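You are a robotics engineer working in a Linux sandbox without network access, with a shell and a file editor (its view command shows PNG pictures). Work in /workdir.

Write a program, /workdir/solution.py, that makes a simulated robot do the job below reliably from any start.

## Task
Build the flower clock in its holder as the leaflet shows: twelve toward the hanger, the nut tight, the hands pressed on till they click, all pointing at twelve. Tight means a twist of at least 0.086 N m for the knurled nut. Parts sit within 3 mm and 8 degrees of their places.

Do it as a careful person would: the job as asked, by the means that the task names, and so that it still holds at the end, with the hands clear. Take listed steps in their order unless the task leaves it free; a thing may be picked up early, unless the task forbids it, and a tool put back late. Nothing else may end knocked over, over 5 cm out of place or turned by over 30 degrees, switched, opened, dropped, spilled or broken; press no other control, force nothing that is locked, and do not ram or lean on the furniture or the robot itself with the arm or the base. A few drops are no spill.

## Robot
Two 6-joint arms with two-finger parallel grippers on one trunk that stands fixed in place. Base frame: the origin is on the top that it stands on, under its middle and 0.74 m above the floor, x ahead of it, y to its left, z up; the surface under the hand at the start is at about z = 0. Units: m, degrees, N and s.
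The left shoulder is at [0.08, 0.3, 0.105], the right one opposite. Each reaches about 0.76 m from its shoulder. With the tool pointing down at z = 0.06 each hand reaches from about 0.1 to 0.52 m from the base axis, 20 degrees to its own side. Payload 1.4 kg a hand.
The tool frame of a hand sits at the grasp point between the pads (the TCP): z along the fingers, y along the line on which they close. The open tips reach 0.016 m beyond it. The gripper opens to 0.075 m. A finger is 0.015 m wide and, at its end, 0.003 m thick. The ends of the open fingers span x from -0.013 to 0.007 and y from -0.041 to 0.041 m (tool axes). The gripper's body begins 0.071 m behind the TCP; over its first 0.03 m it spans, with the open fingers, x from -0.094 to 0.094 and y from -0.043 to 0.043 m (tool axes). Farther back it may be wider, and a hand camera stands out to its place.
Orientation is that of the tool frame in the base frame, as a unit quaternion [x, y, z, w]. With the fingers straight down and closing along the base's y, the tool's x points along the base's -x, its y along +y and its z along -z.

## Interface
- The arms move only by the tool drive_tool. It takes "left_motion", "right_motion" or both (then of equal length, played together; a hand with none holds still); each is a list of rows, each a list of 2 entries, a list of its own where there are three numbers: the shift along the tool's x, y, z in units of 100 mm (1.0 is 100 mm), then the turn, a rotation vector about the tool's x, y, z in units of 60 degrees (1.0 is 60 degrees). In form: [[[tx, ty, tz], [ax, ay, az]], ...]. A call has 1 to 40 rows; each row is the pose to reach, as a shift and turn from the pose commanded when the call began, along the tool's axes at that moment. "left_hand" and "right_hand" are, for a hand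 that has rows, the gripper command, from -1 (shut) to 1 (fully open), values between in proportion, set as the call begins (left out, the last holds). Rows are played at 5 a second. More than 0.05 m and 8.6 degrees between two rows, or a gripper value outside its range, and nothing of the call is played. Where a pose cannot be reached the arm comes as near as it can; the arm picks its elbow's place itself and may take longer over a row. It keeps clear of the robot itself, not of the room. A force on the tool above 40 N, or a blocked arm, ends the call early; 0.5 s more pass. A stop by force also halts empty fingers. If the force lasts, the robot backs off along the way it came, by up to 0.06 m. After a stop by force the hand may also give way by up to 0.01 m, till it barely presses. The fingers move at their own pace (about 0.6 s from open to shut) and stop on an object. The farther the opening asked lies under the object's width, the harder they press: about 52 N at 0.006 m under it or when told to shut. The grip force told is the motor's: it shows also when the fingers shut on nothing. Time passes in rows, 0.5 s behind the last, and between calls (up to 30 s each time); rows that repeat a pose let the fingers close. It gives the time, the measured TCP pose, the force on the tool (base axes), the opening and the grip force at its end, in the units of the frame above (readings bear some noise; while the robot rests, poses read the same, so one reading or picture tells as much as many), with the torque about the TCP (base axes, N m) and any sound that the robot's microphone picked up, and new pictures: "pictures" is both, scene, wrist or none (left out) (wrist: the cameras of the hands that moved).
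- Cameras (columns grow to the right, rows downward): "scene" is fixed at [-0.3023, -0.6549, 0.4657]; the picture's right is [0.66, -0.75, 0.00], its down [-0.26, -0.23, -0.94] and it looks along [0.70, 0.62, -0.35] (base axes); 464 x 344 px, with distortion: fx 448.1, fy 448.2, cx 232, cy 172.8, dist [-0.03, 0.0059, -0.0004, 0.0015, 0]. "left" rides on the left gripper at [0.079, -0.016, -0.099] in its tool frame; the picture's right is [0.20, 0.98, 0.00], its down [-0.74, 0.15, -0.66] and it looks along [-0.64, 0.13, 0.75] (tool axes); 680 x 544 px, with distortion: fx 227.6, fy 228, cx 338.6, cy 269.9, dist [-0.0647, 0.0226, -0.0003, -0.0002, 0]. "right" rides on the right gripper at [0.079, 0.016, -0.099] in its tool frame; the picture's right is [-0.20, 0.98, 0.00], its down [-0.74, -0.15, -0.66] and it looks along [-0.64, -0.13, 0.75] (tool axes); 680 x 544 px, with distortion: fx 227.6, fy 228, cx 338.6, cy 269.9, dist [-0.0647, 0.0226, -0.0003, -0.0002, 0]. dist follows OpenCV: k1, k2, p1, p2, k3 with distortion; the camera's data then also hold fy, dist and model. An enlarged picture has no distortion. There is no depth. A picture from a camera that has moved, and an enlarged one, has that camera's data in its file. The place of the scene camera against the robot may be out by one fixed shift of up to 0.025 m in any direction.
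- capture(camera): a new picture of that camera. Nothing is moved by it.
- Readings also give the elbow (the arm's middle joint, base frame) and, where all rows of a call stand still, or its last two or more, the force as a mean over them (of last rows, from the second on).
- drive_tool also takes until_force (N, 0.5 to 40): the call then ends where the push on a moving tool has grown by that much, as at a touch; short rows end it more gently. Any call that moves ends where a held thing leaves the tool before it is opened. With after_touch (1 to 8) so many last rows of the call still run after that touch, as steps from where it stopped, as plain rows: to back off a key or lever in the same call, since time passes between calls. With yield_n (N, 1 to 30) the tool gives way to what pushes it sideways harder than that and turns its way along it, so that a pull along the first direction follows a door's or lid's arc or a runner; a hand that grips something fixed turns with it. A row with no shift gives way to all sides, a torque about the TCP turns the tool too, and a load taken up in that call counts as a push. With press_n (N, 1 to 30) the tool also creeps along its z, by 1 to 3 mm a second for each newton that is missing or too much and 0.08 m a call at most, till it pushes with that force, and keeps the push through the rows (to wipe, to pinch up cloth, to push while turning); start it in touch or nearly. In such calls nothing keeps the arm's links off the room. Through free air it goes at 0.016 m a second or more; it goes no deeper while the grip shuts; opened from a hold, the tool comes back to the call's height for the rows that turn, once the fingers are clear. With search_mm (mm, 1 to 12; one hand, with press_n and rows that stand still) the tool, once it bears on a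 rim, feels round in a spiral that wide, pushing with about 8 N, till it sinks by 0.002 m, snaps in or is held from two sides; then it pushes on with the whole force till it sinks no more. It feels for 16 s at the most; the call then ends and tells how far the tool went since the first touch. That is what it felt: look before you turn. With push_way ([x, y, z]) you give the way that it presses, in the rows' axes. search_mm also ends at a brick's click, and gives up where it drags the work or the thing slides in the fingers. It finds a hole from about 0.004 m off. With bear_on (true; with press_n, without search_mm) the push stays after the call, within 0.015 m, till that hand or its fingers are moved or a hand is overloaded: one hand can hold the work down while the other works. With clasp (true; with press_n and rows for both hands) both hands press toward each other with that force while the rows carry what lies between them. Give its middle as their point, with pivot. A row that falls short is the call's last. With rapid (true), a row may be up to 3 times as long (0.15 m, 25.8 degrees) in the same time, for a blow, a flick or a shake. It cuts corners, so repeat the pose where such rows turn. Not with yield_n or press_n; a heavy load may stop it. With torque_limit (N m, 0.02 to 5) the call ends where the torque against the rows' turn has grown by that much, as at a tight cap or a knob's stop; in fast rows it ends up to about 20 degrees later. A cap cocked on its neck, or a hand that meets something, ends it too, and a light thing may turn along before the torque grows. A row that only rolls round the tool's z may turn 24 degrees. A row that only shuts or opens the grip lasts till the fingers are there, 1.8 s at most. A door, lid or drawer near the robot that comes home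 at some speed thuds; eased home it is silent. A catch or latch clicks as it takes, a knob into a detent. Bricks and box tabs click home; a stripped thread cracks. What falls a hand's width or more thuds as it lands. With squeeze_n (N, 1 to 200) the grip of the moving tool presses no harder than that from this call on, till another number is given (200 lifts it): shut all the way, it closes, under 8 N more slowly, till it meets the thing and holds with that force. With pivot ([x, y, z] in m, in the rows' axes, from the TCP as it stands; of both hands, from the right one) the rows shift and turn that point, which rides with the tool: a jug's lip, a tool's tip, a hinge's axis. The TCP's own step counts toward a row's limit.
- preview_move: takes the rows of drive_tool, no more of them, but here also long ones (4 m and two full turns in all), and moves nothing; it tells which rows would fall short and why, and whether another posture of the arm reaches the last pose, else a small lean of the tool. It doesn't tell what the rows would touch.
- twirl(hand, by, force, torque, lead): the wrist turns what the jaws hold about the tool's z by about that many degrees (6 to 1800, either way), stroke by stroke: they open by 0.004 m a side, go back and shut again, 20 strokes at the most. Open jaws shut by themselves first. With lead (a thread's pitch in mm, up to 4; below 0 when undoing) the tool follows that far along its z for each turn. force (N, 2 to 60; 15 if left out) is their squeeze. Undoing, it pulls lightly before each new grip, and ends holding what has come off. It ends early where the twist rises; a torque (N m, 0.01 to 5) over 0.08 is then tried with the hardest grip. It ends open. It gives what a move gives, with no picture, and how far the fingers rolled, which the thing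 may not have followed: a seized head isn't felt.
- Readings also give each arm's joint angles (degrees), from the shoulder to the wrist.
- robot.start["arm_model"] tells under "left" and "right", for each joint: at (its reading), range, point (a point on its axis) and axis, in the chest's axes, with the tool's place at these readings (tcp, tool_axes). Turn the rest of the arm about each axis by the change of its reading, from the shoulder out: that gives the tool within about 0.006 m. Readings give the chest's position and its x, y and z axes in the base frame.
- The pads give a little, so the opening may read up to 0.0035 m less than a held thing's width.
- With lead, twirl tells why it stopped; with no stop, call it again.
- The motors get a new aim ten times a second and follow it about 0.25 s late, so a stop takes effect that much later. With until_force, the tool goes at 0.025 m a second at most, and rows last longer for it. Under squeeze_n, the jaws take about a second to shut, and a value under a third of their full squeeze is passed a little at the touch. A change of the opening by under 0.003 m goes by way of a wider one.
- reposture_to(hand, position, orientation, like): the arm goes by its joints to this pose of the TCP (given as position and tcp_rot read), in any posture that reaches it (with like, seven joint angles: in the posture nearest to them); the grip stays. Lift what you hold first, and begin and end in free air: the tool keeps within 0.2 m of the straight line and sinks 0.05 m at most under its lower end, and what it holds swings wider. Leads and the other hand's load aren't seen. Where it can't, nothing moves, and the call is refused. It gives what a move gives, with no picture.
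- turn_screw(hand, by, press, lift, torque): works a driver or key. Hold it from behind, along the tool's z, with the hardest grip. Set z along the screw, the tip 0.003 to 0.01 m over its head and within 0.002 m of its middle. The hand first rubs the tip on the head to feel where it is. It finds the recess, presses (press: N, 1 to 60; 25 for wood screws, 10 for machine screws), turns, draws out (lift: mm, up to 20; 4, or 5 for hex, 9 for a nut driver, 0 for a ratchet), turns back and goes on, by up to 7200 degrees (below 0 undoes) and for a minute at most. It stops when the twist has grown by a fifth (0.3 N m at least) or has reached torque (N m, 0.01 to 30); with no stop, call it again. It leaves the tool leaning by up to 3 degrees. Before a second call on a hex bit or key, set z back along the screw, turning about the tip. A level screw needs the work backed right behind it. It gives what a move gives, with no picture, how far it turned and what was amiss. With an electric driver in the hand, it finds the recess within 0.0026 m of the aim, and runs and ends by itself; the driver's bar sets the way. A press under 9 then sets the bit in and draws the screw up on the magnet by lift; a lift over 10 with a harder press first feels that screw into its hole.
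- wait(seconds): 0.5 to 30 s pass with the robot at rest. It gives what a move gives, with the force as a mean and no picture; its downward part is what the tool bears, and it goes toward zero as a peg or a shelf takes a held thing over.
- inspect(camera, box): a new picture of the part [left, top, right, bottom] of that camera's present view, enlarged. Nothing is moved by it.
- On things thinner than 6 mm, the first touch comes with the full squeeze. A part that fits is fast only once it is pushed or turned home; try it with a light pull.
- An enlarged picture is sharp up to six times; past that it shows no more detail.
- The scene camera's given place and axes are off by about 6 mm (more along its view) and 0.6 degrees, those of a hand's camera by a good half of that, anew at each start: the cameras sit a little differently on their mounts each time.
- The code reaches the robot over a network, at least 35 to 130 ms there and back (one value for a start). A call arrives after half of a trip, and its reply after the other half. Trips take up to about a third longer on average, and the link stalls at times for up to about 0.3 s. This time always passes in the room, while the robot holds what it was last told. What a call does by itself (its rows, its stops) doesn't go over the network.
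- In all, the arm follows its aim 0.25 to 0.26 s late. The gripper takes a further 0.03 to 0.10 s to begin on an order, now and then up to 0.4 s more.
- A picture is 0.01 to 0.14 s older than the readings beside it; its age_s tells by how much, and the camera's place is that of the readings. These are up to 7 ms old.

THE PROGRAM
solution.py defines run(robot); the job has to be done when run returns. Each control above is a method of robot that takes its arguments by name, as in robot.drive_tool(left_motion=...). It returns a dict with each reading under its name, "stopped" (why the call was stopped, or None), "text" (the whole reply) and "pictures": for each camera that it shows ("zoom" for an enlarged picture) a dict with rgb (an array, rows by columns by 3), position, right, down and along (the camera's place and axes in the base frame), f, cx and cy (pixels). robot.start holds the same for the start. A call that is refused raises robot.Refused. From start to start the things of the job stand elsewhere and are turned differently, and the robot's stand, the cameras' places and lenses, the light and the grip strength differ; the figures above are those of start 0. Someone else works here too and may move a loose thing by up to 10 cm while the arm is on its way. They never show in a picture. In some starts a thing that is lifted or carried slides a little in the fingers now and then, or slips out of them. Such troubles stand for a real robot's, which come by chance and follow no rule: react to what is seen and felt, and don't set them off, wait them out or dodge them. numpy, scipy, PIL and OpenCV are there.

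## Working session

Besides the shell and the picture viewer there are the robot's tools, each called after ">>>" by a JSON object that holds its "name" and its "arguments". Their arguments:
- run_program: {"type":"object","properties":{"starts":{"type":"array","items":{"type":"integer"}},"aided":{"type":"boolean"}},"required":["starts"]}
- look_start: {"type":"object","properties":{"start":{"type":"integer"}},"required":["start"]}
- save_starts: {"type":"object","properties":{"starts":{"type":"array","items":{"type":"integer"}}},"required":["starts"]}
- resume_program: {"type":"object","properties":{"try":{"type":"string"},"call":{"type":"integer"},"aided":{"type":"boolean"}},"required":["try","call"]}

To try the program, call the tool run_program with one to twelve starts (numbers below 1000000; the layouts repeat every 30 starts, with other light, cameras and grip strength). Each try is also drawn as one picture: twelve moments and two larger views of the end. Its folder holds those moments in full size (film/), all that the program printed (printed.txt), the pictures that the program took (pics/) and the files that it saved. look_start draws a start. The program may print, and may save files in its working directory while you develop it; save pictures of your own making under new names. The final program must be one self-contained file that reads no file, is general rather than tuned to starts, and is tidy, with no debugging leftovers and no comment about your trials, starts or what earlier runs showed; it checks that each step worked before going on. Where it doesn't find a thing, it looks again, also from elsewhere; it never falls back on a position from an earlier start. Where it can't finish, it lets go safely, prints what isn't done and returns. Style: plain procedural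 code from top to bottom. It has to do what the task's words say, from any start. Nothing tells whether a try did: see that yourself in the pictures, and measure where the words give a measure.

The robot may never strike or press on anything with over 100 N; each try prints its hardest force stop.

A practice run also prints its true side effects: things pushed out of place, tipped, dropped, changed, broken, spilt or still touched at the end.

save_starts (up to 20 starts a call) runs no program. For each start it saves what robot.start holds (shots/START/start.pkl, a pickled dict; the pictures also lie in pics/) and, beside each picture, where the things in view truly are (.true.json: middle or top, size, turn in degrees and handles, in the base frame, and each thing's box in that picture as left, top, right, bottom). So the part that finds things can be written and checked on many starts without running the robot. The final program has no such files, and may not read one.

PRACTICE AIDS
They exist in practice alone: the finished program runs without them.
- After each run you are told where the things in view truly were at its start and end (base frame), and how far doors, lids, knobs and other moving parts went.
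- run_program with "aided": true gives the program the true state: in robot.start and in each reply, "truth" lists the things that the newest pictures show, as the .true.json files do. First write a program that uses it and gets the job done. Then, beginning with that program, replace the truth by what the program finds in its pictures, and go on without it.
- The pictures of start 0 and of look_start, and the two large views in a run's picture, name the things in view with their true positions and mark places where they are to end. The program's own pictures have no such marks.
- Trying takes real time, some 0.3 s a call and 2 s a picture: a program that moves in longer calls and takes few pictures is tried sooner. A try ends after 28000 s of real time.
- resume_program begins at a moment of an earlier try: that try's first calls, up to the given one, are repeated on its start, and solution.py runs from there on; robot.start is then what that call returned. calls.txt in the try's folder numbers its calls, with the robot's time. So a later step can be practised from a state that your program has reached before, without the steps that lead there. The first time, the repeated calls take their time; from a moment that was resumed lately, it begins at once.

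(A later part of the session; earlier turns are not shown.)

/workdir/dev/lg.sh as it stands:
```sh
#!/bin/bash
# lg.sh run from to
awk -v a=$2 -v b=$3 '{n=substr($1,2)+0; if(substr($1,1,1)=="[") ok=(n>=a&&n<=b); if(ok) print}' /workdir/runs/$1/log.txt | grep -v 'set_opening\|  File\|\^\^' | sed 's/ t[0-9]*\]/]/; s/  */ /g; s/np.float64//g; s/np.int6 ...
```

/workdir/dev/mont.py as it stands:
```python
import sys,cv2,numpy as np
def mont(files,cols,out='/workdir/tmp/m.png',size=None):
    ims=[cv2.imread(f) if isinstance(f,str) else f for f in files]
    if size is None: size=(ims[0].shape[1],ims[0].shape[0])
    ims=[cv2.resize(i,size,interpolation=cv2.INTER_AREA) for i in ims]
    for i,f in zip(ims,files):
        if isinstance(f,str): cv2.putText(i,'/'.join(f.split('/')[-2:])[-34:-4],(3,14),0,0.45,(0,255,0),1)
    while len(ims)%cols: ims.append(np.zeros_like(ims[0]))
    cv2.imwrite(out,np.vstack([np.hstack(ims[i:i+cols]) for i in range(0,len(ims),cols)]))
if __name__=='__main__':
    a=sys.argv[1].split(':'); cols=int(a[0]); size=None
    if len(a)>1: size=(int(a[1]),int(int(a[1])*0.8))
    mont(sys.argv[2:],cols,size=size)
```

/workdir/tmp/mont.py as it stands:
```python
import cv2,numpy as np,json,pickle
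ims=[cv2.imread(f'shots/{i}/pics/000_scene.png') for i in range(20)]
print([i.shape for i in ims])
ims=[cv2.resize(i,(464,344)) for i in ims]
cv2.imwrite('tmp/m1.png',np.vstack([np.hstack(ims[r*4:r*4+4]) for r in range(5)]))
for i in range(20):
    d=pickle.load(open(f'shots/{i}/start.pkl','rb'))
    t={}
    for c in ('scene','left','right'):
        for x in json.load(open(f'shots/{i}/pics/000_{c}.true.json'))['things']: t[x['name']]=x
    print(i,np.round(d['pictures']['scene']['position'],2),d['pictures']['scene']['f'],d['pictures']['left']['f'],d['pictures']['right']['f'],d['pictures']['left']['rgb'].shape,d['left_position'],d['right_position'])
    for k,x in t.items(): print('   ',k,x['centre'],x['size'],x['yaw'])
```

```bash
cd /workdir; cat src/c_vision.py
```

```text
# ---------------------------------------------------------------- pictures

def call(control, **arguments):
    reply = getattr(W["robot"], control)(**arguments)
    if "left_position" in reply:
        W["read"] = reply
    for sound in re.findall(r"snap|pop", " ".join(re.findall(r"^heard.*", reply["text"], re.M))):
        W["clicked"] = sound == "snap"
    return reply


def nominal_mount(hand):
    """The hand camera in the tool's frame, as built."""
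    s = SIDE[hand]
    along = np.array([-0.6432, 0.1328 * s, 0.7541])
    along /= np.linalg.norm(along)
    right = np.array([0.2025 * s, 0.9793, 0])
    right -= along * (right @ along)
    right /= np.linalg.norm(right)
    return pose((0.079, -0.0163 * s, -0.0987), np.c_[right, np.cross(along, right), along])


def camera_pose(hand):
    return tool_pose(hand) @ W["mount"][hand]


def project(lens, P):
    """Pixels of points that are given in the camera's frame."""
    z = np.maximum(P[..., 2], 1e-3)
    x, y = P[..., 0] / z, P[..., 1] / z
    if "dist" in lens:
        k1, k2, p1, p2 = lens["dist"][:4]
        r2 = np.minimum(x * x + y * y, 5)
        k = 1 + k1 * r2 + k2 * r2 * r2
        x, y = x * k + 2 * p1 * x * y + p2 * (r2 + 2 * x * x), y * k + p1 * (r2 + 2 * y * y) + 2 * p2 * x * y
    return np.stack([lens["cx"] + lens["f"] * x, lens["cy"] + lens.get("fy", lens["f"]) * y], -1)


def prepared(hand, picture):
    picture = dict(picture, hand=hand, zoom=picture["f"] / W["lens"][hand]["f"])
    picture["image"] = cv2.GaussianBlur(picture["rgb"].astype(np.float32), (0, 0), 0.7)
    return picture


def wide_picture(hand):
    fade(hand, 0.02)
    return prepared(hand, call("capture", camera=hand)["pictures"][hand])


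def close_picture(hand, point, span):
    """An enlarged picture that is about span metres wide at a point."""
    fade(hand, 0.02)
    lens = W["lens"][hand]
    P = apply(inv(camera_pose(hand)), point)
    size = np.array(lens["rgb"].shape[1::-1])
    half = np.clip(span * lens["f"] / max(P[2], 0.02), 114, 500) / 2 * np.array([1, 0.8])
    middle = np.clip(project(lens, P), half, size - half - 1)
    box = [int(v) for v in (*(middle - half), *(middle + half))]
    return prepared(hand, call("inspect", camera=hand, box=box)["pictures"]["zoom"])


def blueness(rgb):
    return 300 * (rgb[..., 2] - rgb[..., 0]) / (rgb.sum(-1) + 20)


def sample(image, pixels):
    flat = pixels.reshape(-1, pixels.shape[-2], 2).astype(np.float32)
    values = np.concatenate([cv2.remap(image, part, None, cv2.INTER_LINEAR, borderMode=cv2.BORDER_REPLICATE)
                             for part in np.array_split(flat, len(flat) // 30000 + 1)])
    return values.reshape(pixels.shape[:-1] + image.shape[2:])


def in_frame(picture, pixels, margin=4):
    height, width = picture["rgb"].shape[:2]
    u, v = pixels[..., 0], pixels[..., 1]
    return (u > margin) & (u < width - margin) & (v > margin) & (v < height - margin)


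def crosses(solid, eye, points, margin):
    """Which of the rays from the points to the eye run through a convex solid."""
    depth = points @ solid[:, :3].T + solid[:, 3] - margin
    rate = eye @ solid[:, :3].T + solid[:, 3] - margin - depth
    t = -depth / np.where(np.abs(rate) < 1e-12, 1e-12, rate)
    return np.where(rate < 0, t, 0).max(1).clip(0) < np.where(rate >= 0, t, 1).min(1).clip(None, 1)


def behind(pieces, eye, points):
    """Which points are hidden from the eye by solids, each given with its pose and a margin."""
    out = np.zeros(len(points), bool)
    for T, solid, grown in pieces:
        back = inv(T)
        out |= crosses(solid, apply(back, eye), apply(back, points), grown)
    return out


def behind_things(eye, points, own=None):
    return behind([(thing_pose(name), solid, -0.4 * MM if name == own else 0.3 * MM)
                   for name in W["things"] for solid in SOLIDS[name]], eye, points)


def hidden(hand, points, own=None, eye=None):
    """Which points are hidden from a hand's camera by the arms or by the things known.

    With eye, the camera is taken to be there, clear of its own gripper.
    """
    sides = list(SIDE) if eye is None else [OTHER[hand]]
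    eye = camera_pose(hand)[:3, 3] if eye is None else eye
    pieces = []
    for side in sides:
        T, grown = tool_pose(side), 0.7 * MM if side == hand else 2 * MM
        pieces += [(T, solid, grown) for solid in ([PALM_SOLID] if side == hand else PALM_SOLIDS)]
        pieces += [(T @ pose((0, s * opening(side) / 2, 0)), solid, grown) for s in (1, -1) for solid in FINGER_SOLIDS[s]]
    out = behind(pieces, eye, points) | behind_things(eye, points, own)
    rays = points - eye
    for ball in np.vstack(link_balls(OTHER[hand], read_joints(OTHER[hand]))):
        nearest = rays * np.clip(rays @ (ball[:3] - eye) / (rays * rays).sum(1), 0, 1)[:, None]
        out |= np.linalg.norm(eye + nearest - ball[:3], axis=1) < ball[3]
    return out


# ---------------------------------------------------------------- matching outlines

def outline_pixels(picture, T, edges):
    """Pixels and outward normals of an outline, and how far each point moves along its normal as T varies."""
    points = edges[:, :3]
    pixels = project(picture, apply(T, points))
    along = project(picture, apply(T, points + 1e-5 * edges[:, 3:6])) - pixels
    normals = np.c_[-along[:, 1], along[:, 0]] / (np.linalg.norm(along, axis=1, keepdims=True) + 1e-12)
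    slide = np.stack([((project(picture, apply(T, points + 1e-5 * e)) - pixels) * normals).sum(1) / 1e-5 for e in np.eye(3)], 1)
    return pixels, normals, np.hstack([slide, np.cross(points, slide)])


def contrast(inner, outer, inside):
    """How much two colours look like the two sides of an edge."""
    scale = 130 / (np.maximum(inner, outer).mean(-1) + 40)
    return np.select([inside == ANY, inside == WHITER],
                     [np.linalg.norm(inner - outer, axis=-1) * scale, 1.7 * (inner.min(-1) - outer.min(-1)) * scale],
                     inside * (blueness(inner) - blueness(outer)))


def nearest_edges(picture, pixels, normals, inside, reach):
    """For each point, how far along its normal the best edge within reach lies, and its strength."""
    steps = np.arange(-np.ceil(reach.max()) - 1.5, np.ceil(reach.max()) + 1.6, 0.5)
    line_up = pixels[:, None] + steps[:, None] * normals[:, None]
    across = np.c_[normals[:, 1], -normals[:, 0]][:, None]
    colours = sum(sample(picture["image"], line_up + k * across) for k in (-1.2, 0, 1.2)) / 3
    strength = contrast(colours[:, :-4], colours[:, 4:], inside[:, None])
    sharp = np.linalg.norm(colours[:, :-4] - colours[:, 4:], axis=-1)
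    steps, rows = steps[2:-2], np.arange(len(pixels))
    peaks = (strength >= np.roll(strength, 1, 1)) & (strength >= np.roll(strength, -1, 1))
    peaks[:, [0, -1]] = False
    ratio = steps / reach[:, None]
    worth = np.where(peaks & (np.abs(ratio) <= 1), np.sqrt(strength.clip(0)) * np.exp(-0.7 * ratio ** 2), 0)
    best = worth.argmax(1)
    found = np.where(worth[rows, best] > 0, strength[rows, best], 0)
    best = np.where(np.abs(np.arange(len(steps)) - best[:, None]) <= 2, sharp, 0).argmax(1).clip(1, len(steps) - 2)
    a, b, c = (sharp[rows, best + k] for k in (-1, 0, 1))
    return steps[best] + 0.25 * np.clip((a - c) / np.minimum(a - 2 * b + c, -1e-6), -2, 2), found


def best_shift(picture, T, edges, C):
    """Slides an outline over the picture as far as its uncertainty allows; gives the likeliest change of pose."""
    pixels, normals, _ = outline_pixels(picture, T, edges)
    middle = edges[:, :3].mean(0)
    G = np.stack([(project(picture, apply(T @ to_pose(1e-5 * e), middle)) - project(picture, apply(T, middle))) / 1e-5
                  for e in np.eye(6)], 1)
    S = G @ C @ G.T + 0.3 * np.eye(2)
    reach = np.minimum(3.5 * np.sqrt(np.diag(S)), 150)
    step = max(1.0, reach.max() / 22)
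    grid = np.stack(np.meshgrid(*[np.arange(-np.ceil(r / step), np.ceil(r / step) + 1) * step for r in reach]), -1).reshape(-1, 2)
    image = picture["image"] if step < 1.5 else cv2.GaussianBlur(picture["image"], (0, 0), step / 2)
    at, gap = pixels + grid[:, None], max(1.5, step) * normals
    across = np.c_[gap[:, 1], -gap[:, 0]]
    score = contrast(sample(image, at - gap), sample(image, at + gap), edges[:, 6])
    score -= contrast(sample(image, at - across), sample(image, at + across), ANY) * (edges[:, 6] == ANY)
    score = np.tanh(score / 20).mean(1) - 0.006 * ((grid @ np.linalg.inv(S)) * grid).sum(1)
    return C @ G.T @ np.linalg.solve(S, grid[score.argmax()])


def match(picture, T, C, edges_at, noise):
    """Fits an outline's pose near T, whose covariance is C.

    Gives the change of pose, the information gained, and which points of the outline were found.
    """
    scale = picture["zoom"] ** 0.6
    edges = edges_at(T)
    if len(edges) < 10:
        return np.zeros(6), np.zeros((6, 6)), np.zeros(1, bool)
    change = best_shift(picture, T, edges, C)
    prior = np.linalg.inv(C + 1e-14 * np.eye(6))
    J = outline_pixels(picture, T, edges)[2]
    wide = np.percentile(np.sqrt(((J @ C) * J).sum(1)), 80)
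    for k, reach in enumerate(np.geomspace(np.clip(wide, 2.5 * scale, 16), 1.3 * scale, 7 if wide > 4 * scale else 4)):
        if k in (0, 2):
            edges = edges_at(T @ to_pose(change))
            if len(edges) < 10:
                return np.zeros(6), np.zeros((6, 6)), np.zeros(1, bool)
        pixels, normals, J = outline_pixels(picture, T @ to_pose(change), edges)
        offset, strength = nearest_edges(picture, pixels, normals, edges[:, 6], np.full(len(edges), reach))
        trust = np.clip((strength - 3) / 10, 0, 1) / (noise * scale) ** 2
        step = np.zeros(6)
        for _ in range(5):
            miss = offset - J @ step
            weight = trust / (1 + (miss / (0.45 * reach)) ** 2) ** 2
            information = J.T @ (J * weight[:, None])
            step = np.linalg.solve(information + prior, J.T @ (weight * offset) - prior @ change)
        change = to_vector(to_pose(change) @ to_pose(step))
    ahead = 1.5 * np.c_[normals[:, 1], -normals[:, 0]]
    at = (pixels + offset[:, None] * normals)[None]
    lengthwise = contrast(sample(picture["image"], at - ahead), sample(picture["image"], at + ahead), ANY)[0]
    return change, information, (np.abs(offset - J @ step) < 0.7 * scale) & (strength > np.maximum(5, 1.1 * lengthwise))


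def visible_outline(picture, name, T):
    """The part of a thing's outline that shows in a picture when the thing is at T in the camera's frame."""
    edges = outline(name, inv(T)[:3, 3])
    if is_on(name, picture["hand"]):
        edges[edges[:, 6] == WHITER, 6] = ANY
    P = apply(T, edges[:, :3])
    edges = edges[in_frame(picture, project(picture, P), 6) & (P[:, 2] > 0.03) & (np.hypot(P[:, 0], P[:, 1]) < 1.7 * P[:, 2])]
    return edges[~hidden(picture["hand"], apply(thing_pose(name), edges[:, :3]), name)]


def shown(hand, name):
    """The share of a thing's outline that nothing should hide from a hand's camera."""
    T = thing_pose(name)
    return 1 - hidden(hand, apply(T, outline(name, apply(inv(T), camera_pose(hand)[:3, 3]))[:, :3]), name).mean()


def sighting(picture, name):
    """Which points of a thing's outline are found near where it is expected, and what the filter can learn from them."""
    hand = picture["hand"]
    T, H = relative(hand, name)
    C = H @ W["P"] @ H.T
    change, information, found = match(picture, inv(W["mount"][hand]) @ T, C,
                                       lambda at: visible_outline(picture, name, at), 0.8)
    surprise = change @ np.linalg.solve(C + 1e-14 * np.eye(6), change)
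    return found & (surprise < 50), (H, change, information)


def leeway(name):
    """How far a part may have shifted unnoticed."""
    on = W["things"][name]["on"]
    if on in SIDE:
        return spread(2.5, 2.5, 8, 8)
    return {"movement": spread(0.5, 3, 5, 8), None: spread(3, 0.5, 2, 8)}.get(on, spread(2, 1, 5, 8))


def see(picture, name, least=0.5, shifted=False, also=()):
    """Looks for a thing where it is expected or, if it may have shifted, around there; tells whether it was found.

    Further pictures have to agree on the same pose.  A pointer is taken to have turned only where more of it shows that way.
    """
    guesses = [(0, 0)] + [(0.35, 0), (1, 0)] * shifted
    guesses += [(0.35, s * turn) for turn in range(7, 50, 7) for s in (1, -1)] * (shifted and name in POINTER)
    before, best, most = belief(), (-np.inf, 0, None), 0
    for looseness, turn in guesses:
        go_back_to(before)
        if turn:
            displace(name, pose(R=rz(turn)))
        if looseness:
            doubt(name, looseness * leeway(name))
        found = np.zeros(0, bool)
        for view in (picture, *also):
            hits, lesson = sighting(view, name)
            found = np.r_[found, hits]
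            if hits.mean() >= least:
                learn(*lesson)
        most = most if turn else max(most, found.sum())
        evidence = found.sum() - 0.7 * (~found).sum() - 4 * (turn != 0)
        if evidence > best[0] + 0.13 * len(found) and (not turn or found.sum() > most + 5):
            best = evidence, found.mean(), belief()
        if best[1] > 0.85:
            break
    _, share, after = best
    go_back_to(after if share >= least else before)
    return share >= least


def read_dial(picture):
    """Turns the dial, as it is known, to where its marks show; tells whether the yellow twelve was among them."""
    angles = np.arange(360)
    points = apply(thing_pose(DIAL), np.stack([ring_points(r, HEIGHT[DIAL], 360) for r in np.linspace(0.046, 0.054, 7)]))
    pixels = project(picture, apply(inv(camera_pose(picture["hand"])), points))
    showing = (in_frame(picture, pixels) & ~hidden(picture["hand"], points.reshape(-1, 3), DIAL).reshape(7, -1)).all(0)
    if showing.sum() < 90:
        return False
    colours = sample(picture["image"], pixels)
    light = colours.mean(-1)
    light = np.clip((light - np.median(light[:, showing])) / 60, 0, 1) * showing
    yellow = np.clip(colours[..., :2].min(-1) - 1.25 * colours[..., 2] - 15, 0, None).mean(0) * showing
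    apart = np.abs(wrap(angles[:, None] - angles - 0.5))
    spots = (apart < 2) @ light[2:5].mean(0) - ((apart > 3) & (apart < 7)) @ light.mean(0)
    dots = sum(np.roll(spots, -30 * hour) for hour in range(12) if hour % 3)
    twelve = (apart < 10) @ yellow + 0.1 * np.clip(10 - apart, 0, None) @ yellow
    found = twelve.max() > 40
    near = apart[twelve.argmax()] < 14 if found else apart[0] < 40
    turn = wrap(np.where(near, dots, -99).argmax())
    if abs(turn) > 1 and (found or dots[turn] > 4):
        displace(DIAL, pose(R=rz(turn)))
        doubt(DIAL, spread(0.2, 0, 0.3, 1))
    return found


def find_mount(hand, picture):
    """Corrects the camera's place on the gripper by the outline of the open fingers."""
    edges, C = finger_outline(hand, FULL_OPENING), W["mount_doubt"][hand]
    for depth in (0,) if W["mounted"][hand] else (0, -6, 6, -12, 12):
        T = pose((0, 0, depth * MM)) @ inv(W["mount"][hand])
        change, information, found = match(picture, T, C, lambda at: edges, 0.6)
        if found.mean() > 0.85:
            W["mount"][hand] = inv(T @ to_pose(change))
            W["mount_doubt"][hand] = np.linalg.inv(np.linalg.inv(C) + information)
            W["mounted"][hand] = True
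            return


def start_cameras():
    W["lens"] = {hand: W["robot"].start["pictures"][hand] for hand in SIDE}
    W["mount"] = {hand: nominal_mount(hand) for hand in SIDE}
    W["mounted"] = {hand: False for hand in SIDE}
    W["mount_doubt"] = {}
    sigma = np.r_[2.5 * MM, 2.5 * MM, 4.5 * MM, [0.25 * DEG] * 3]
    for hand, T in W["mount"].items():
        A = np.stack([to_vector(T @ to_pose(1e-5 * e) @ inv(T)) / 1e-5 for e in np.eye(6)], 1)
        W["mount_doubt"][hand] = A @ np.diag(sigma ** 2) @ A.T


# ---------------------------------------------------------------- finding the boards and the holder

SEARCH_BAND = {"dial board": (0.12, 0.64), "holder": (-0.2, 0.3), "hands board": (-0.52, 0.04)}  # along y


def frame_points(half_x, half_y, z, n):
    return slab_outline((half_x, half_y, z), z, (0, 0, 1), n)[:, :3]


def fixture_pattern(name):
    """Points about a fixture, each with whether it is painted (1) or bare wood (-1)."""
    if name == "holder":
        rings = [(frame_points(0.054, 0.054, PLATE[2], 6), 1), (frame_points(0.08, 0.08, 0, 6), -0.7),
                 (frame_points(0.018, 0.018, CASE[2], 3), 1), (frame_points(0.038, 0.038, 0.036, 4), -1)]
    else:
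        rings = [(frame_points(BOARD[0] - 0.014, BOARD[1] - 0.014, BOARD[2], 8), 1),
                 (frame_points(0.05, 0.06, BOARD[2], 3), 1), (frame_points(BOARD[0] + 0.014, BOARD[1] + 0.014, 0, 8), -1)]
    return np.vstack([p for p, _ in rings]), np.concatenate([np.full(len(p), float(v)) for p, v in rings])


def gripper_mask(picture):
    """True where the picture shows the hand's own gripper."""
    hand = picture["hand"]
    mask = np.zeros(picture["rgb"].shape[:2], np.uint8)
    pieces = [c * [1, s, 1] + [0, s * opening(hand) / 2, 0] for c in FINGER_PIECES for s in (1, -1)]
    pieces.append(box_corners((-0.085, -0.055, -0.13), (0.008, 0.055, -0.058)))
    lens = {key: picture[key] for key in ("f", "cx", "cy")}
    for corners in pieces:
        P = apply(inv(W["mount"][hand]), corners)
        cv2.fillConvexPoly(mask, cv2.convexHull(project(lens, P).astype(np.int32)), 1)
    return cv2.dilate(mask, np.ones((7, 7), np.uint8)) > 0


def paint_map(picture):
    """1 where the picture is bluer than the table's wood, -1 on wood, 0 where the gripper is."""
    blue = cv2.GaussianBlur(blueness(picture["image"]), (0, 0), 1.5)
    free = ~gripper_mask(picture)
    wood = np.percentile(blue[:len(blue) // 2][free[:len(blue) // 2]], 25)
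    return (np.clip((blue - wood - 42) / 15, -1, 1) * free).astype(np.float32)


def fixture_guesses(picture, name):
    """The likeliest places of a fixture in a wide picture, best first."""
    points, kinds = fixture_pattern(name)
    paint, back = paint_map(picture), inv(camera_pose(picture["hand"]))
    places = np.array([[x, y, 0] for x in np.arange(0.16, 0.52, 0.01) for y in np.arange(*SEARCH_BAND[name], 0.01)])
    guesses = []
    for yaw in np.arange(-16, 17, 8) if name == "holder" else np.arange(-48, 49, 6):
        P = apply(back, places[:, None] + points @ rz(yaw).T)
        pixels = project(picture, P)
        score = (sample(paint, pixels) * (in_frame(picture, pixels) & (P[..., 2] > 0.03))) @ kinds / np.abs(kinds).sum()
        guesses += [(score[i], pose(places[i], rz(yaw))) for i in np.argsort(-score)[:8]]
    kept = []
    for score, T in sorted(guesses, key=lambda g: -g[0]):
        if score > 0.3 and all(np.linalg.norm(T[:3, 3] - K[:3, 3]) > 0.025 for K in kept):
            kept.append(T)
    return kept[:3]


def peg_pose(name):
    return pose(np.array(PARTS[name][5]) * MM)


def find_fixture(picture, name):
    """Searches a wide picture for a fixture, and expects what belongs on it to be there."""
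    before = belief()
    for T in fixture_guesses(picture, name):
        suppose(name, None, T, spread(10, 0.05, 0.02, 4))
        if name == "holder" and "movement" not in W["things"]:
            suppose("movement", name, np.eye(4), spread(0.4, 0.15, 0.1, 0.7))
        for part in PARTS:
            if PARTS[part][4] == name and name not in before[2]:
                suppose(part, name, peg_pose(part), spread(0.7, 0.1, 0.3, 1.5))
        if see(picture, name, 0.6):
            return True
        go_back_to(before)
    return False


# ---------------------------------------------------------------- finding loose parts

def ground(points):
    """The height of what a part would lie on at these places."""
    height = np.zeros(points.shape[:-1])
    for name, size in (("dial board", BOARD), ("hands board", BOARD), ("holder", PLATE), ("holder", BLOCK), ("movement", CASE)):
        if name in W["things"]:
            height[(np.abs(apply(inv(thing_pose(name)), points)[..., :2]) < size[:2]).all(-1)] = size[2]
    for name in (SPACER, DIAL):
        if is_on(name, "movement"):
            middle = thing_pose(name)[:3, 3]
            height[np.linalg.norm((points - middle)[..., :2], axis=-1) < RADIUS[name]] = middle[2] + HEIGHT[name]
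    return height


def leaflet_gap(points):
    """About how far points stay from the leaflet, which leans back behind the holder."""
    x, y = thing_pose("holder")[:2, 3] if "holder" in W["things"] else (0.3, 0.05)
    ahead = (x + 0.135 + 0.42 * points[..., 2] - points[..., 0]) * 0.92
    return np.maximum.reduce([ahead, np.abs(points[..., 1] - y) - 0.34, points[..., 2] - 0.27])


def shape_guesses(picture, name, middle, reach, cell, height=None):
    """Poses near a place at which the picture, as seen from straight above, has edges like a part's; best first."""
    steps = np.arange(-reach, reach, cell)
    places = np.stack(np.meshgrid(middle[0] + steps, middle[1] + steps, 0), -1)[:, :, 0]
    places[..., 2] = ground(places) if height is None else height
    P = apply(inv(camera_pose(picture["hand"])), places + [0, 0, POINTER_TOP if name in POINTER else HEIGHT[name]])
    pixels = project(picture, P)
    showing = in_frame(picture, pixels) & (np.hypot(P[..., 0], P[..., 1]) < 1.7 * P[..., 2]) & (leaflet_gap(places) > -0.015)
    showing &= sample(gripper_mask(picture).astype(np.float32), pixels) == 0
    view = cv2.GaussianBlur(np.log(sample(picture["image"], pixels) + 30), (0, 0), 0.8)
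    down, across = np.gradient(view, axis=(0, 1))
    slope = across + 1j * down
    grain = (slope ** 2).sum(-1) / ((np.abs(slope) ** 2).sum(-1) + 0.05 ** 2) * showing
    edges = outline(name, np.array([1e-3, 0, 1]))
    half = int(np.hypot(edges[:, 0], edges[:, 1]).max() / cell) + 2
    scores, yaws = [], [0] if is_round(name) or name == DIAL else np.arange(0, 360, 6)
    for yaw in yaws:
        column, row = ((edges[:, :3] @ rz(yaw).T)[:, :2] / cell + half).round().astype(int).T
        kernel = np.zeros((2 * half + 1, 2 * half + 1), complex)
        np.add.at(kernel, (row, column), -((edges[:, 3:6] @ rz(yaw).T) @ [1, 1j, 0]) ** 2 / len(edges))
        scores.append(sum(cv2.filter2D(part(grain).astype(np.float32), -1, part(kernel), borderType=cv2.BORDER_CONSTANT)
                          for part in (np.real, np.imag)))
    score, turn = np.max(scores, 0) * showing, np.argmax(scores, 0)
    peaks = np.argwhere((score > 0.2) & (score == cv2.dilate(score, np.ones((15, 15), np.uint8))))
    return [pose(places[i, j], rz(yaws[turn[i, j]])) for i, j in sorted(peaks, key=lambda peak: -score[tuple(peak)])[:12]]


def explained(hand, name, T):
    """Whether what shows at a guessed pose is something else that is known."""
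    pegs = [apply(thing_pose(row[4]), peg_pose(part)[:3, 3] * [1, 1, z]) for part, row in PARTS.items()
            if row[4] in W["things"] for z in (0.4, 1)]
    eye = camera_pose(hand)[:3, 3]
    ray = (T[:3, 3] - eye) / np.linalg.norm(T[:3, 3] - eye)
    return (min(np.linalg.norm(np.cross(p - eye, ray)) for p in [*pegs, seat_pose(NUT)[:3, 3]]) < 6 * MM
            or hidden(hand, apply(T, SURFACE[name] + [0, 0, 2 * MM])).mean() > 0.45)


def find_near(hand, name, place, on=None):
    """Looks closely for a part that lies about at a place, loose or with its hole over a pin of another thing."""
    size = np.ptp(SURFACE[name], axis=0).max()
    picture = close_picture(hand, place, size + 0.08)
    for T in shape_guesses(picture, name, place, size + 0.015, 0.6 * MM, place[2] if on else None)[:2]:
        if not on or np.linalg.norm(T[:3, 3] - place) < 5 * MM:
            suppose(name, on, inv(frame(on)) @ T, spread(2, 1.5, 4, 0.1 if is_round(name) else 4))
            if name == DIAL and see(picture, name):
                read_dial(picture)
            if shown(hand, name) > 0.6 and see(picture, name, 0.7):
                return True
            del W["things"][name]
    return False


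def find_loose(picture, name):
    """Searches a wide picture for a part that lies about."""
    hand = picture["hand"]
    guesses = [T for T in shape_guesses(picture, name, camera_pose(hand)[:2, 3], 0.36, 1.4 * MM) if not explained(hand, name, T)]
    return any(find_near(hand, name, T[:3, 3]) for T in guesses[:3])


def in_view(picture, point):
    P = apply(inv(camera_pose(picture["hand"])), point)
    return 0.05 < P[2] and np.linalg.norm(P) < 0.35 and in_frame(picture, project(picture, P), 20)
```

```bash
cd /workdir; R=runs/022_start91; rm -f tmp/m.png; python3 dev/mont.py 3:600 $R/v0589.jpg $R/v0592.jpg $R/v0595.jpg $R/v0603.jpg $R/v0637.jpg $R/v0638.jpg; 
```

```text
(no output)
```

View /workdir/tmp/m.png

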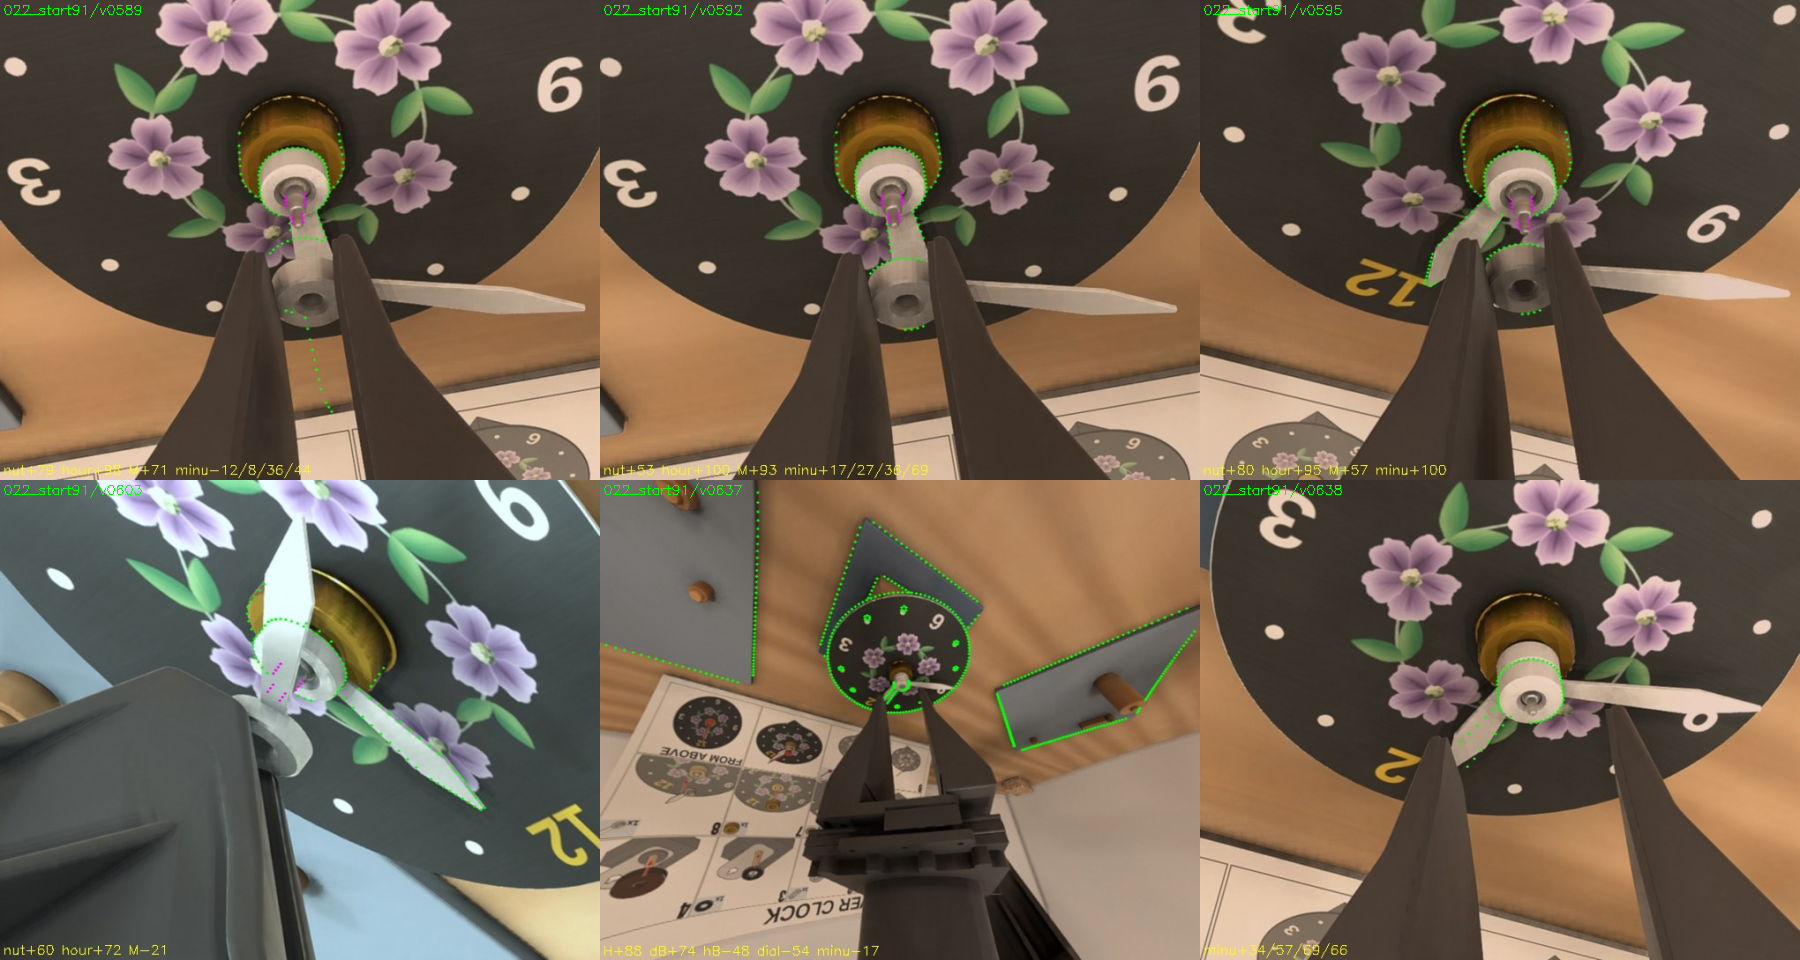

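```bash
cd /workdir; bash dev/lg.sh 022_start125 666 880 160 | grep -v "pic .* x1.0"
```

```text
[666] pic 666 l x4.1 minu+91
[666] study L minute hand -> True 
[666] let_go L minute hand -> xyz[ 0.03 0.06 85.19] yaw-0.6 tilt0.2 
[666] TRUTH minute hand: c[376. 190. 88.] z[0.085, 0.09] yaw-90.0 tilt0 
[666] STEP minute hand xyz[ 0.03 0.06 85.19] yaw-0.6 tilt0.2 ' snap'
[666] TRUTH minute hand: c[376. 190. 88.] z[0.085, 0.09] yaw-90.0 tilt0 
[666] choose_top_grip second hand -> L lean45 yaw0 
[669] travel R -> 
[674] travel L -> 
[676] pic 676 l x3.9 seco+89
[676] study L second hand -> True 
[677] move L -> miss[ -0.16 1.22 -12.05] rot[-0.98 0.67 0.5 ] 
[679] pic 679 l x3.8 seco+82/83/83/61
[679] study L second hand -> True 
[680] move L -> miss[ -0.91 1.86 -10.92] rot[-0.89 0.62 1.08] 
[681] pic 681 l x3.8 seco+50/70/72/73
[681] study L second hand -> True 
[689] trim L -> False miss[ 0.29 0.6 -2.92] 
[692] pic 692 l x3.7 seco+41/54/63/88
[692] study L second hand -> True 
[693] move L -> miss[ 0.03 -0.56 3. ] rot[ 0. -0. -0.] seco xyz[ -7.83 -350.03 41.38] yaw4.7 tilt8.8 inhand[ 4.05 -0.18 16.22] spin-0 w11.2
[693] lift L -> seco xyz[ -7.83 -350.03 41.38] yaw4.7 tilt8.8 inhand[ 4.05 -0.18 16.22] spin-0 w11.2
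[696] travel L -> seco xyz[ -1.24 1.03 107.51] yaw-0.5 tilt2.5 inhand[ 4.05 -0.18 16.22] spin-0 w11.2
[698] pic 698 l x4.2 nut+60 hour+54 minu+57 seco+100
[698] study_shaft second hand -> True seco xyz[ -1.86 0.84 108.55] yaw-0.8 tilt3.1 inhand[ 4.75 -0.49 15.56] spin-0 w11.2
[702] watch R -> True seco xyz[ -1.78 1.13 108.07] yaw-1.0 tilt3.1 inhand[ 4.75 -0.49 15.56] spin-0 w11.2
[705] pic 704 l x4.2 nut+90 hour+93 minu+66
[706] joint second hand True 86/88 1
[706] pic 706 r x3.8 nut+71 hour-49 minu-38
[706] study_shaft second hand -> True seco xyz[ -1.61 4.15 107.54] yaw14.8 tilt3.3 inhand[ 4.75 2.27 15.63] spin16 w11.2
[709] trim L -> True miss[ 0.2 -0.43 2.42] seco xyz[ 0.13 -0.41 109.96] yaw14.1 tilt4.1 inhand[ 4.75 2.27 15.63] spin16 w11.2
[711] sink L -> True dz0.2 lag[ 0.03 0.73 -0.07 0.21 0.15 -0.02] seco xyz[ 0.48 -0.85 98.72] yaw14.0 tilt2.1 inhand[ 4.75 2.27 15.63] spin16 w11.2
[714] pic 713 l x4.2 nut+88 hour+93 minu+77
[715] joint second hand True 68/32 71/74 63/26 17
[715] pic 715 r x3.8 nut+71 hour-49 minu-42
[715] study_shaft second hand -> True seco xyz[ 0.65 -0.15 98.69] yaw12.8 tilt2.3 inhand[ 4.69 2. 15.8 ] spin14 w11.2
[716] move L -> miss[-0.86 0.24 1.26] rot[-0. 0.01 0. ] seco xyz[ -0.23 0.06 107.26] yaw12.8 tilt2.3 inhand[ 4.69 2. 15.8 ] spin14 w11.2
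[716] lift L -> seco xyz[ -0.23 0.06 107.26] yaw12.8 tilt2.3 inhand[ 4.69 2. 15.8 ] spin14 w11.2
[719] pic 718 l x4.2 nut+85 hour+93 minu-46
[720] joint second hand True 73/0 67/35 53/27 17
[720] pic 720 r x3.8 nut+74 hour-49 minu-29
[720] study_shaft second hand -> True seco xyz[ -0.9 0.36 107.9 ] yaw22.7 tilt3.4 inhand[ 4.28 1.93 15.01] spin24 w11.2
[724] pic 723 l x4.1 nut+75 hour-40 minu-17
[725] joint second hand True 14/47 36/47 29/68 17
[725] pic 725 r x3.7 nut+89 hour+68 minu-48
[725] study_shaft second hand -> True seco xyz[ -2.9 -0.55 106.87] yaw-12.9 tilt11.3 inhand[ 6.62 1.96 13.85] spin12 w11.2
[729] pic 728 l x4.2 nut+92 hour+100 minu-24
[730] joint second hand True 65/74 47/82 64/85 17
[730] pic 730 r x3.8 nut+87 hour+67 minu+54
[730] study_shaft second hand -> True seco xyz[ -1.56 1.56 102.09] yaw-1.2 tilt1.8 inhand[ 6.31 1.79 14.01] spin11 w11.2
[734] trim L -> True miss[0.33 0.28 2.14] seco xyz[ 0.43 0.22 104.23] yaw-1.2 tilt2.3 inhand[ 6.31 1.79 14.01] spin11 w11.2
[736] sink L -> True dz0.0 lag[-0.05 0.65 -0.03 -0.03 -0.04 0. ] seco xyz[ 0.18 0.26 98.52] yaw-1.2 tilt1.3 inhand[ 6.31 1.79 14.01] spin11 w11.2
[739] pic 738 l x4.1 nut+71 hour+79 minu-41
[740] joint second hand True 33/47 48/74 52/50 17
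[740] pic 740 r x3.8 nut+87 hour+69 minu+60
[740] study_shaft second hand -> True seco xyz[ 0.18 0.32 98.47] yaw-1.7 tilt0.8 inhand[ 6.55 1.77 14.26] spin10 w11.2
[742] trim L -> True miss[-0.25 0.07 -0.41] seco xyz[-0.15 -0. 98.07] yaw-1.7 tilt0.8 inhand[ 6.55 1.77 14.26] spin10 w11.2
[753] sink L (11 calls) -> True dz-2.1 lag[-0.01 0.68 0.17 1.27 0.01 0. ] seco xyz[ 4.14 -2.1 88.86] yaw-1.7 tilt0.4 inhand[ 6.55 1.77 14.26] spin10 w11.2
[756] pic 755 l x4.1 nut+71 hour+93 minu+58
[756] joint second hand True 78/59 47/62 50/41 17
[756] pic 756 r x3.8 nut+76 hour+59 minu+81
[756] study_shaft second hand -> True seco xyz[ 4.98 -2.59 89.87] yaw-1.9 tilt2.4 inhand[ 5.77 1.71 14.18] spin10 w11.2
[757] move L -> miss[-0.9 0.31 -0.59] rot[ 0. -0.04 0.02] seco xyz[ 4.07 -2.34 105.41] yaw-1.9 tilt2.3 inhand[ 5.77 1.71 14.18] spin10 w11.2
[757] lift L -> seco xyz[ 4.07 -2.34 105.41] yaw-1.9 tilt2.3 inhand[ 5.77 1.71 14.18] spin10 w11.2
[760] pic 759 l x4.1 nut+72 hour+96 minu-18
[761] joint second hand True 74/41 79/82 72/81 17
[761] pic 761 r x3.7 nut+79 hour+68 minu-45
[761] study_shaft second hand -> True seco xyz[ 4. -2.36 105.25] yaw0.4 tilt2.7 inhand[ 5.56 1.69 14.39] spin13 w11.2
[765] pic 764 l x4.1 nut+73 hour+89 minu-40
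[766] joint second hand True 69/47 72/53 69/17 17
[766] pic 766 r x3.7 nut+87 hour+69 minu+52
[766] study_shaft second hand -> True seco xyz[ -1.25 -0.04 106.41] yaw-0.4 tilt2.1 inhand[ 5.56 1.7 14.39] spin13 w11.2
[770] watch R -> True seco xyz[ -1.86 -0.36 105.52] yaw-0.7 tilt2.1 inhand[ 5.56 1.7 14.39] spin13 w11.2
[773] pic 772 l x4.2 nut+84 hour+86 minu+62
[774] joint second hand True 78/58 75/72 69/86 17
[774] pic 774 r x3.7 nut+85 hour+58 minu-47
[774] study_shaft second hand -> True seco xyz[ -0.66 -0.64 104.94] yaw6.6 tilt1.4 inhand[ 4.96 1.68 15.7 ] spin20 w11.2
[775] trim L -> True miss[-0.47 0.07 -0.09] seco xyz[ -0.42 0.01 104.85] yaw7.0 tilt1.3 inhand[ 4.96 1.68 15.7 ] spin20 w11.2
[779] sink L -> True dz-3.3 lag[-0.01 0.12 0.06 -0.07 -0.03 -0.03] seco xyz[-0.46 0.15 95.19] yaw7.0 tilt3.1 inhand[ 4.96 1.68 15.7 ] spin20 w11.2
[782] pic 781 l x4.2 nut+80 hour+86 minu+59
[783] joint second hand True 43/72 46/78 63/11 17
[783] pic 783 r x3.8 nut+85 hour+66 minu+50
[783] study_shaft second hand -> True seco xyz[ 1.56 -0.43 95.29] yaw5.4 tilt2.4 inhand[ 3.67 1.71 17.29] spin18 w11.2
[784] move L -> miss[ 0.45 -0.29 -0.27] rot[-0.03 0.38 0.12] seco xyz[ 1.93 -0.69 105.66] yaw5.4 tilt2.8 inhand[ 3.67 1.71 17.29] spin18 w10.7
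[784] lift L -> seco xyz[ 1.93 -0.69 105.66] yaw5.4 tilt2.8 inhand[ 3.67 1.71 17.29] spin18 w10.7
[787] pic 786 l x4.2 nut-31 hour-7 minu-8
[788] joint second hand True 68/0 77/9 86/33 17
[788] pic 788 r x3.8 nut+82 hour+66 minu-48
[788] study_shaft second hand -> True seco xyz[ 2.45 -0.89 111.3 ] yaw5.5 tilt0.5 inhand[-0.91 1.71 14.22] spin19 w10.7
[792] pic 791 l x4.3 nut-27 hour-5 minu-30
[793] joint second hand False 100/24 100/24 82/23 17
[793] pic 793 r x3.7 nut+85 hour+65 minu-43
[793] study_shaft second hand -> False seco xyz[ -1.44 -2.31 104.25] yaw-0.4 tilt2.1 inhand[-0.9 1.71 14.21] spin19 w10.7
[795] trim L -> True miss[-0.1 -0.32 0.95] seco xyz[ -0.02 -0.38 105.2 ] yaw0.2 tilt2.5 inhand[-0.9 1.71 14.21] spin19 w10.7
[796] sink L -> True dz0.4 lag[-0.18 0.37 -0.05 -0.01 -0.36 -0.07] seco xyz[-0.24 -0.16 98.88] yaw0.3 tilt1.5 inhand[-0.9 1.71 14.21] spin19 w10.7
[799] pic 798 l x4.3 nut+75 hour-39 minu-16
[800] joint second hand False 100/27 100/23 92/28 17
[800] pic 800 r x3.8 nut+85 hour+69 minu-44
[800] study_shaft second hand -> False seco xyz[-0.1 0.51 98.63] yaw0.3 tilt1.6 inhand[-0.9 1.71 14.21] spin19 w10.7
[805] trim L -> False miss[0.52 0.16 0.14] seco xyz[ 0.63 0.11 98.77] yaw0.3 tilt1.8 inhand[-0.9 1.71 14.21] spin19 w10.7
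[810] sink L -> False dz3.5 lag[-0.09 1.7 0.13 1.6 -0.26 0. ] seco xyz[ 5.69 -1.79 94.55] yaw0.5 tilt1.8 inhand[-0.9 1.71 14.21] spin19 w10.7
[811] wiggle L -> seco xyz[ 8.35 -1.95 96.49] yaw0.6 tilt2.1 inhand[-0.9 1.71 14.21] spin19 w10.7
[812] sink L -> False dz5.6 lag[-0.12 1.75 -0.04 0.11 -0.21 -0. ] seco xyz[ 8.47 -2.03 96.6 ] yaw0.7 tilt2.3 inhand[-0.9 1.71 14.21] spin19 w10.7
[813] wiggle L -> seco xyz[12.18 -2.26 98.6 ] yaw1.1 tilt3.0 inhand[-0.9 1.71 14.21] spin19 w10.7
[820] sink L -> False dz10.9 lag[-0.06 1.71 0.35 1.94 -1.04 -0.05] seco xyz[ 19.81 -2.7 101.93] yaw1.9 tilt4.3 inhand[-0.9 1.71 14.21] spin19 w10.7
[823] pic 822 l x3.9 nut-38 hour-28 minu-18
[823] joint second hand False 100/28 100/30 100/28 17
[823] pic 823 r x4.0 nut-5 hour-15 minu-16
[823] study_shaft second hand -> False seco xyz[ 20.71 -2.34 102.95] yaw2.2 tilt4.5 inhand[-0.9 1.71 14.21] spin19 w10.7
[824] move L -> miss[-0.71 0.59 0.33] rot[0.06 0.16 0.08] seco xyz[ 19.96 -1.77 106.29] yaw2.1 tilt4.4 inhand[-0.9 1.71 14.21] spin19 w10.7
[824] lift L -> seco xyz[ 19.96 -1.77 106.29] yaw2.1 tilt4.4 inhand[-0.9 1.71 14.21] spin19 w10.7
[827] pic 826 l x3.9 nut+90 hour+70 minu-36
[828] joint second hand False 100/26 100/24 100/29 17
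[828] pic 828 r x4.0 nut+70 hour+63 minu-47
[828] study_shaft second hand -> False seco xyz[ 20.26 -0.78 106.49] yaw2.2 tilt4.3 inhand[-0.91 1.71 14.22] spin19 w10.7
[832] pic 831 l x4.3 nut+54 hour-31 minu-24
[833] joint second hand False 100/25 100/23 91/27 17
[833] pic 833 r x3.8 nut+85 hour+63 minu-43
[833] study_shaft second hand -> False seco xyz[ -0.77 -2.22 106.87] yaw-0.5 tilt2.2 inhand[-0.91 1.71 14.22] spin19 w10.7
[837] watch R -> True seco xyz[ -1.81 -2.15 104.93] yaw-0.7 tilt1.9 inhand[-0.91 1.71 14.22] spin19 w10.7
[840] pic 839 l x4.3 nut+94 hour+66 minu-47
[841] joint second hand False 100/22 100/25 100/27 17
[841] pic 841 r x3.7 nut+82 hour+58 minu-45
[841] study_shaft second hand -> False seco xyz[ -1.88 -2.07 104.9 ] yaw-0.6 tilt1.9 inhand[-0.91 1.71 14.22] spin19 w10.7
[844] trim L -> True miss[-0.09 -0.34 1.57] seco xyz[ -0.01 -0.39 106.47] yaw0.1 tilt2.6 inhand[-0.91 1.71 14.22] spin19 w10.7
[846] sink L -> True dz-0.7 lag[-0.05 0.39 0.06 -0.01 -0.04 -0.06] seco xyz[ 0.12 -0.57 97.76] yaw0.1 tilt1.1 inhand[-0.91 1.71 14.22] spin19 w10.7
[847] find_fixture holder -> False seco xyz[ 0.48 -0.63 98. ] yaw0.1 tilt1.3 inhand[-0.91 1.71 14.22] spin19 w10.7
[849] pic 848 l x4.3 nut-44 hour-34 minu-21
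[850] joint second hand False 100/26 100/25 100/25 17
[850] pic 850 r x3.8 nut+62 hour-43 minu-45
[850] study_shaft second hand -> False seco xyz[ 0.48 -0.63 98. ] yaw0.1 tilt1.3 inhand[-0.91 1.71 14.22] spin19 w10.7
[855] trim L -> False miss[ 0.47 -0.26 -0. ] seco xyz[ 0.59 -0.31 97.99] yaw0.1 tilt1.4 inhand[-0.91 1.71 14.22] spin19 w10.7
[861] sink L -> False dz4.1 lag[-0.23 1.68 0.3 1.7 -0.5 0.02] seco xyz[ 6.58 -2.71 95.09] yaw0.3 tilt1.7 inhand[-0.91 1.71 14.22] spin19 w10.7
[862] wiggle L -> seco xyz[ 8.41 -4.3 95.61] yaw0.3 tilt1.9 inhand[-0.91 1.71 14.22] spin19 w10.7
[865] sink L -> False dz4.6 lag[-0.05 1.7 0.11 0.09 -0.04 -0.03] seco xyz[ 9.01 -4.8 95.61] yaw0.3 tilt1.9 inhand[-0.91 1.71 14.22] spin19 w10.7
[866] wiggle L -> seco xyz[12.48 -6.47 95.57] yaw0.3 tilt2.3 inhand[-0.91 1.71 14.22] spin19 w10.7
[869] sink L -> False dz4.3 lag[ 0.02 1.7 0.01 0.72 -0.07 -0.02] seco xyz[14.62 -7.15 95.33] yaw0.4 tilt2.5 inhand[-0.91 1.71 14.22] spin19 w10.7
[872] pic 871 l x4.1 nut+91 hour+58 minu-32
[872] joint second hand False 100/23 100/23 100/23 17
[872] pic 872 r x3.9 nut+82 hour+77 minu+57
[872] study_shaft second hand -> False seco xyz[14.97 -5.88 95.37] yaw0.4 tilt2.7 inhand[-0.92 1.71 14.24] spin19 w10.7
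[873] move L -> miss[-1.25 0.66 -2.19] rot[ 0.01 0.11 -0. ] seco xyz[ 13.7 -5.26 103.79] yaw0.4 tilt2.6 inhand[-0.92 1.71 14.24] spin19 w10.7
[873] lift L -> seco xyz[ 13.7 -5.26 103.79] yaw0.4 tilt2.6 inhand[-0.92 1.71 14.24] spin19 w10.7
[873] UNFINISHED the second hand won't go onto the shaft
[873] STEP second hand xyz[ 13.7 -5.26 103.79] yaw0.4 tilt2.6 ''
[873] TRUTH second hand: c[385. 187. 104.] z[0.098, 0.11] yaw-85.0 tilt7 
[873] free_spot L second hand -> seco xyz[ 13.7 -5.26 103.79] yaw0.4 tilt2.6 inhand[-0.92 1.71 14.24] spin19 w10.7
[873] UNFINISHED there is no place for the second hand
[876] travel R -> seco xyz[ 14.31 -5.56 105.02] yaw0.4 tilt2.8 inhand[-0.92 1.71 14.24] spin19 w10.7
[876] END
[876] TRUTH hour hand: c[369. 189. 82.] z[0.08, 0.085] yaw-91.0 tilt0 | minute hand: c[376. 189. 88.] z[0.085, 0.09] yaw-90.0 tilt0 | second hand: c[386. 186. 1
```

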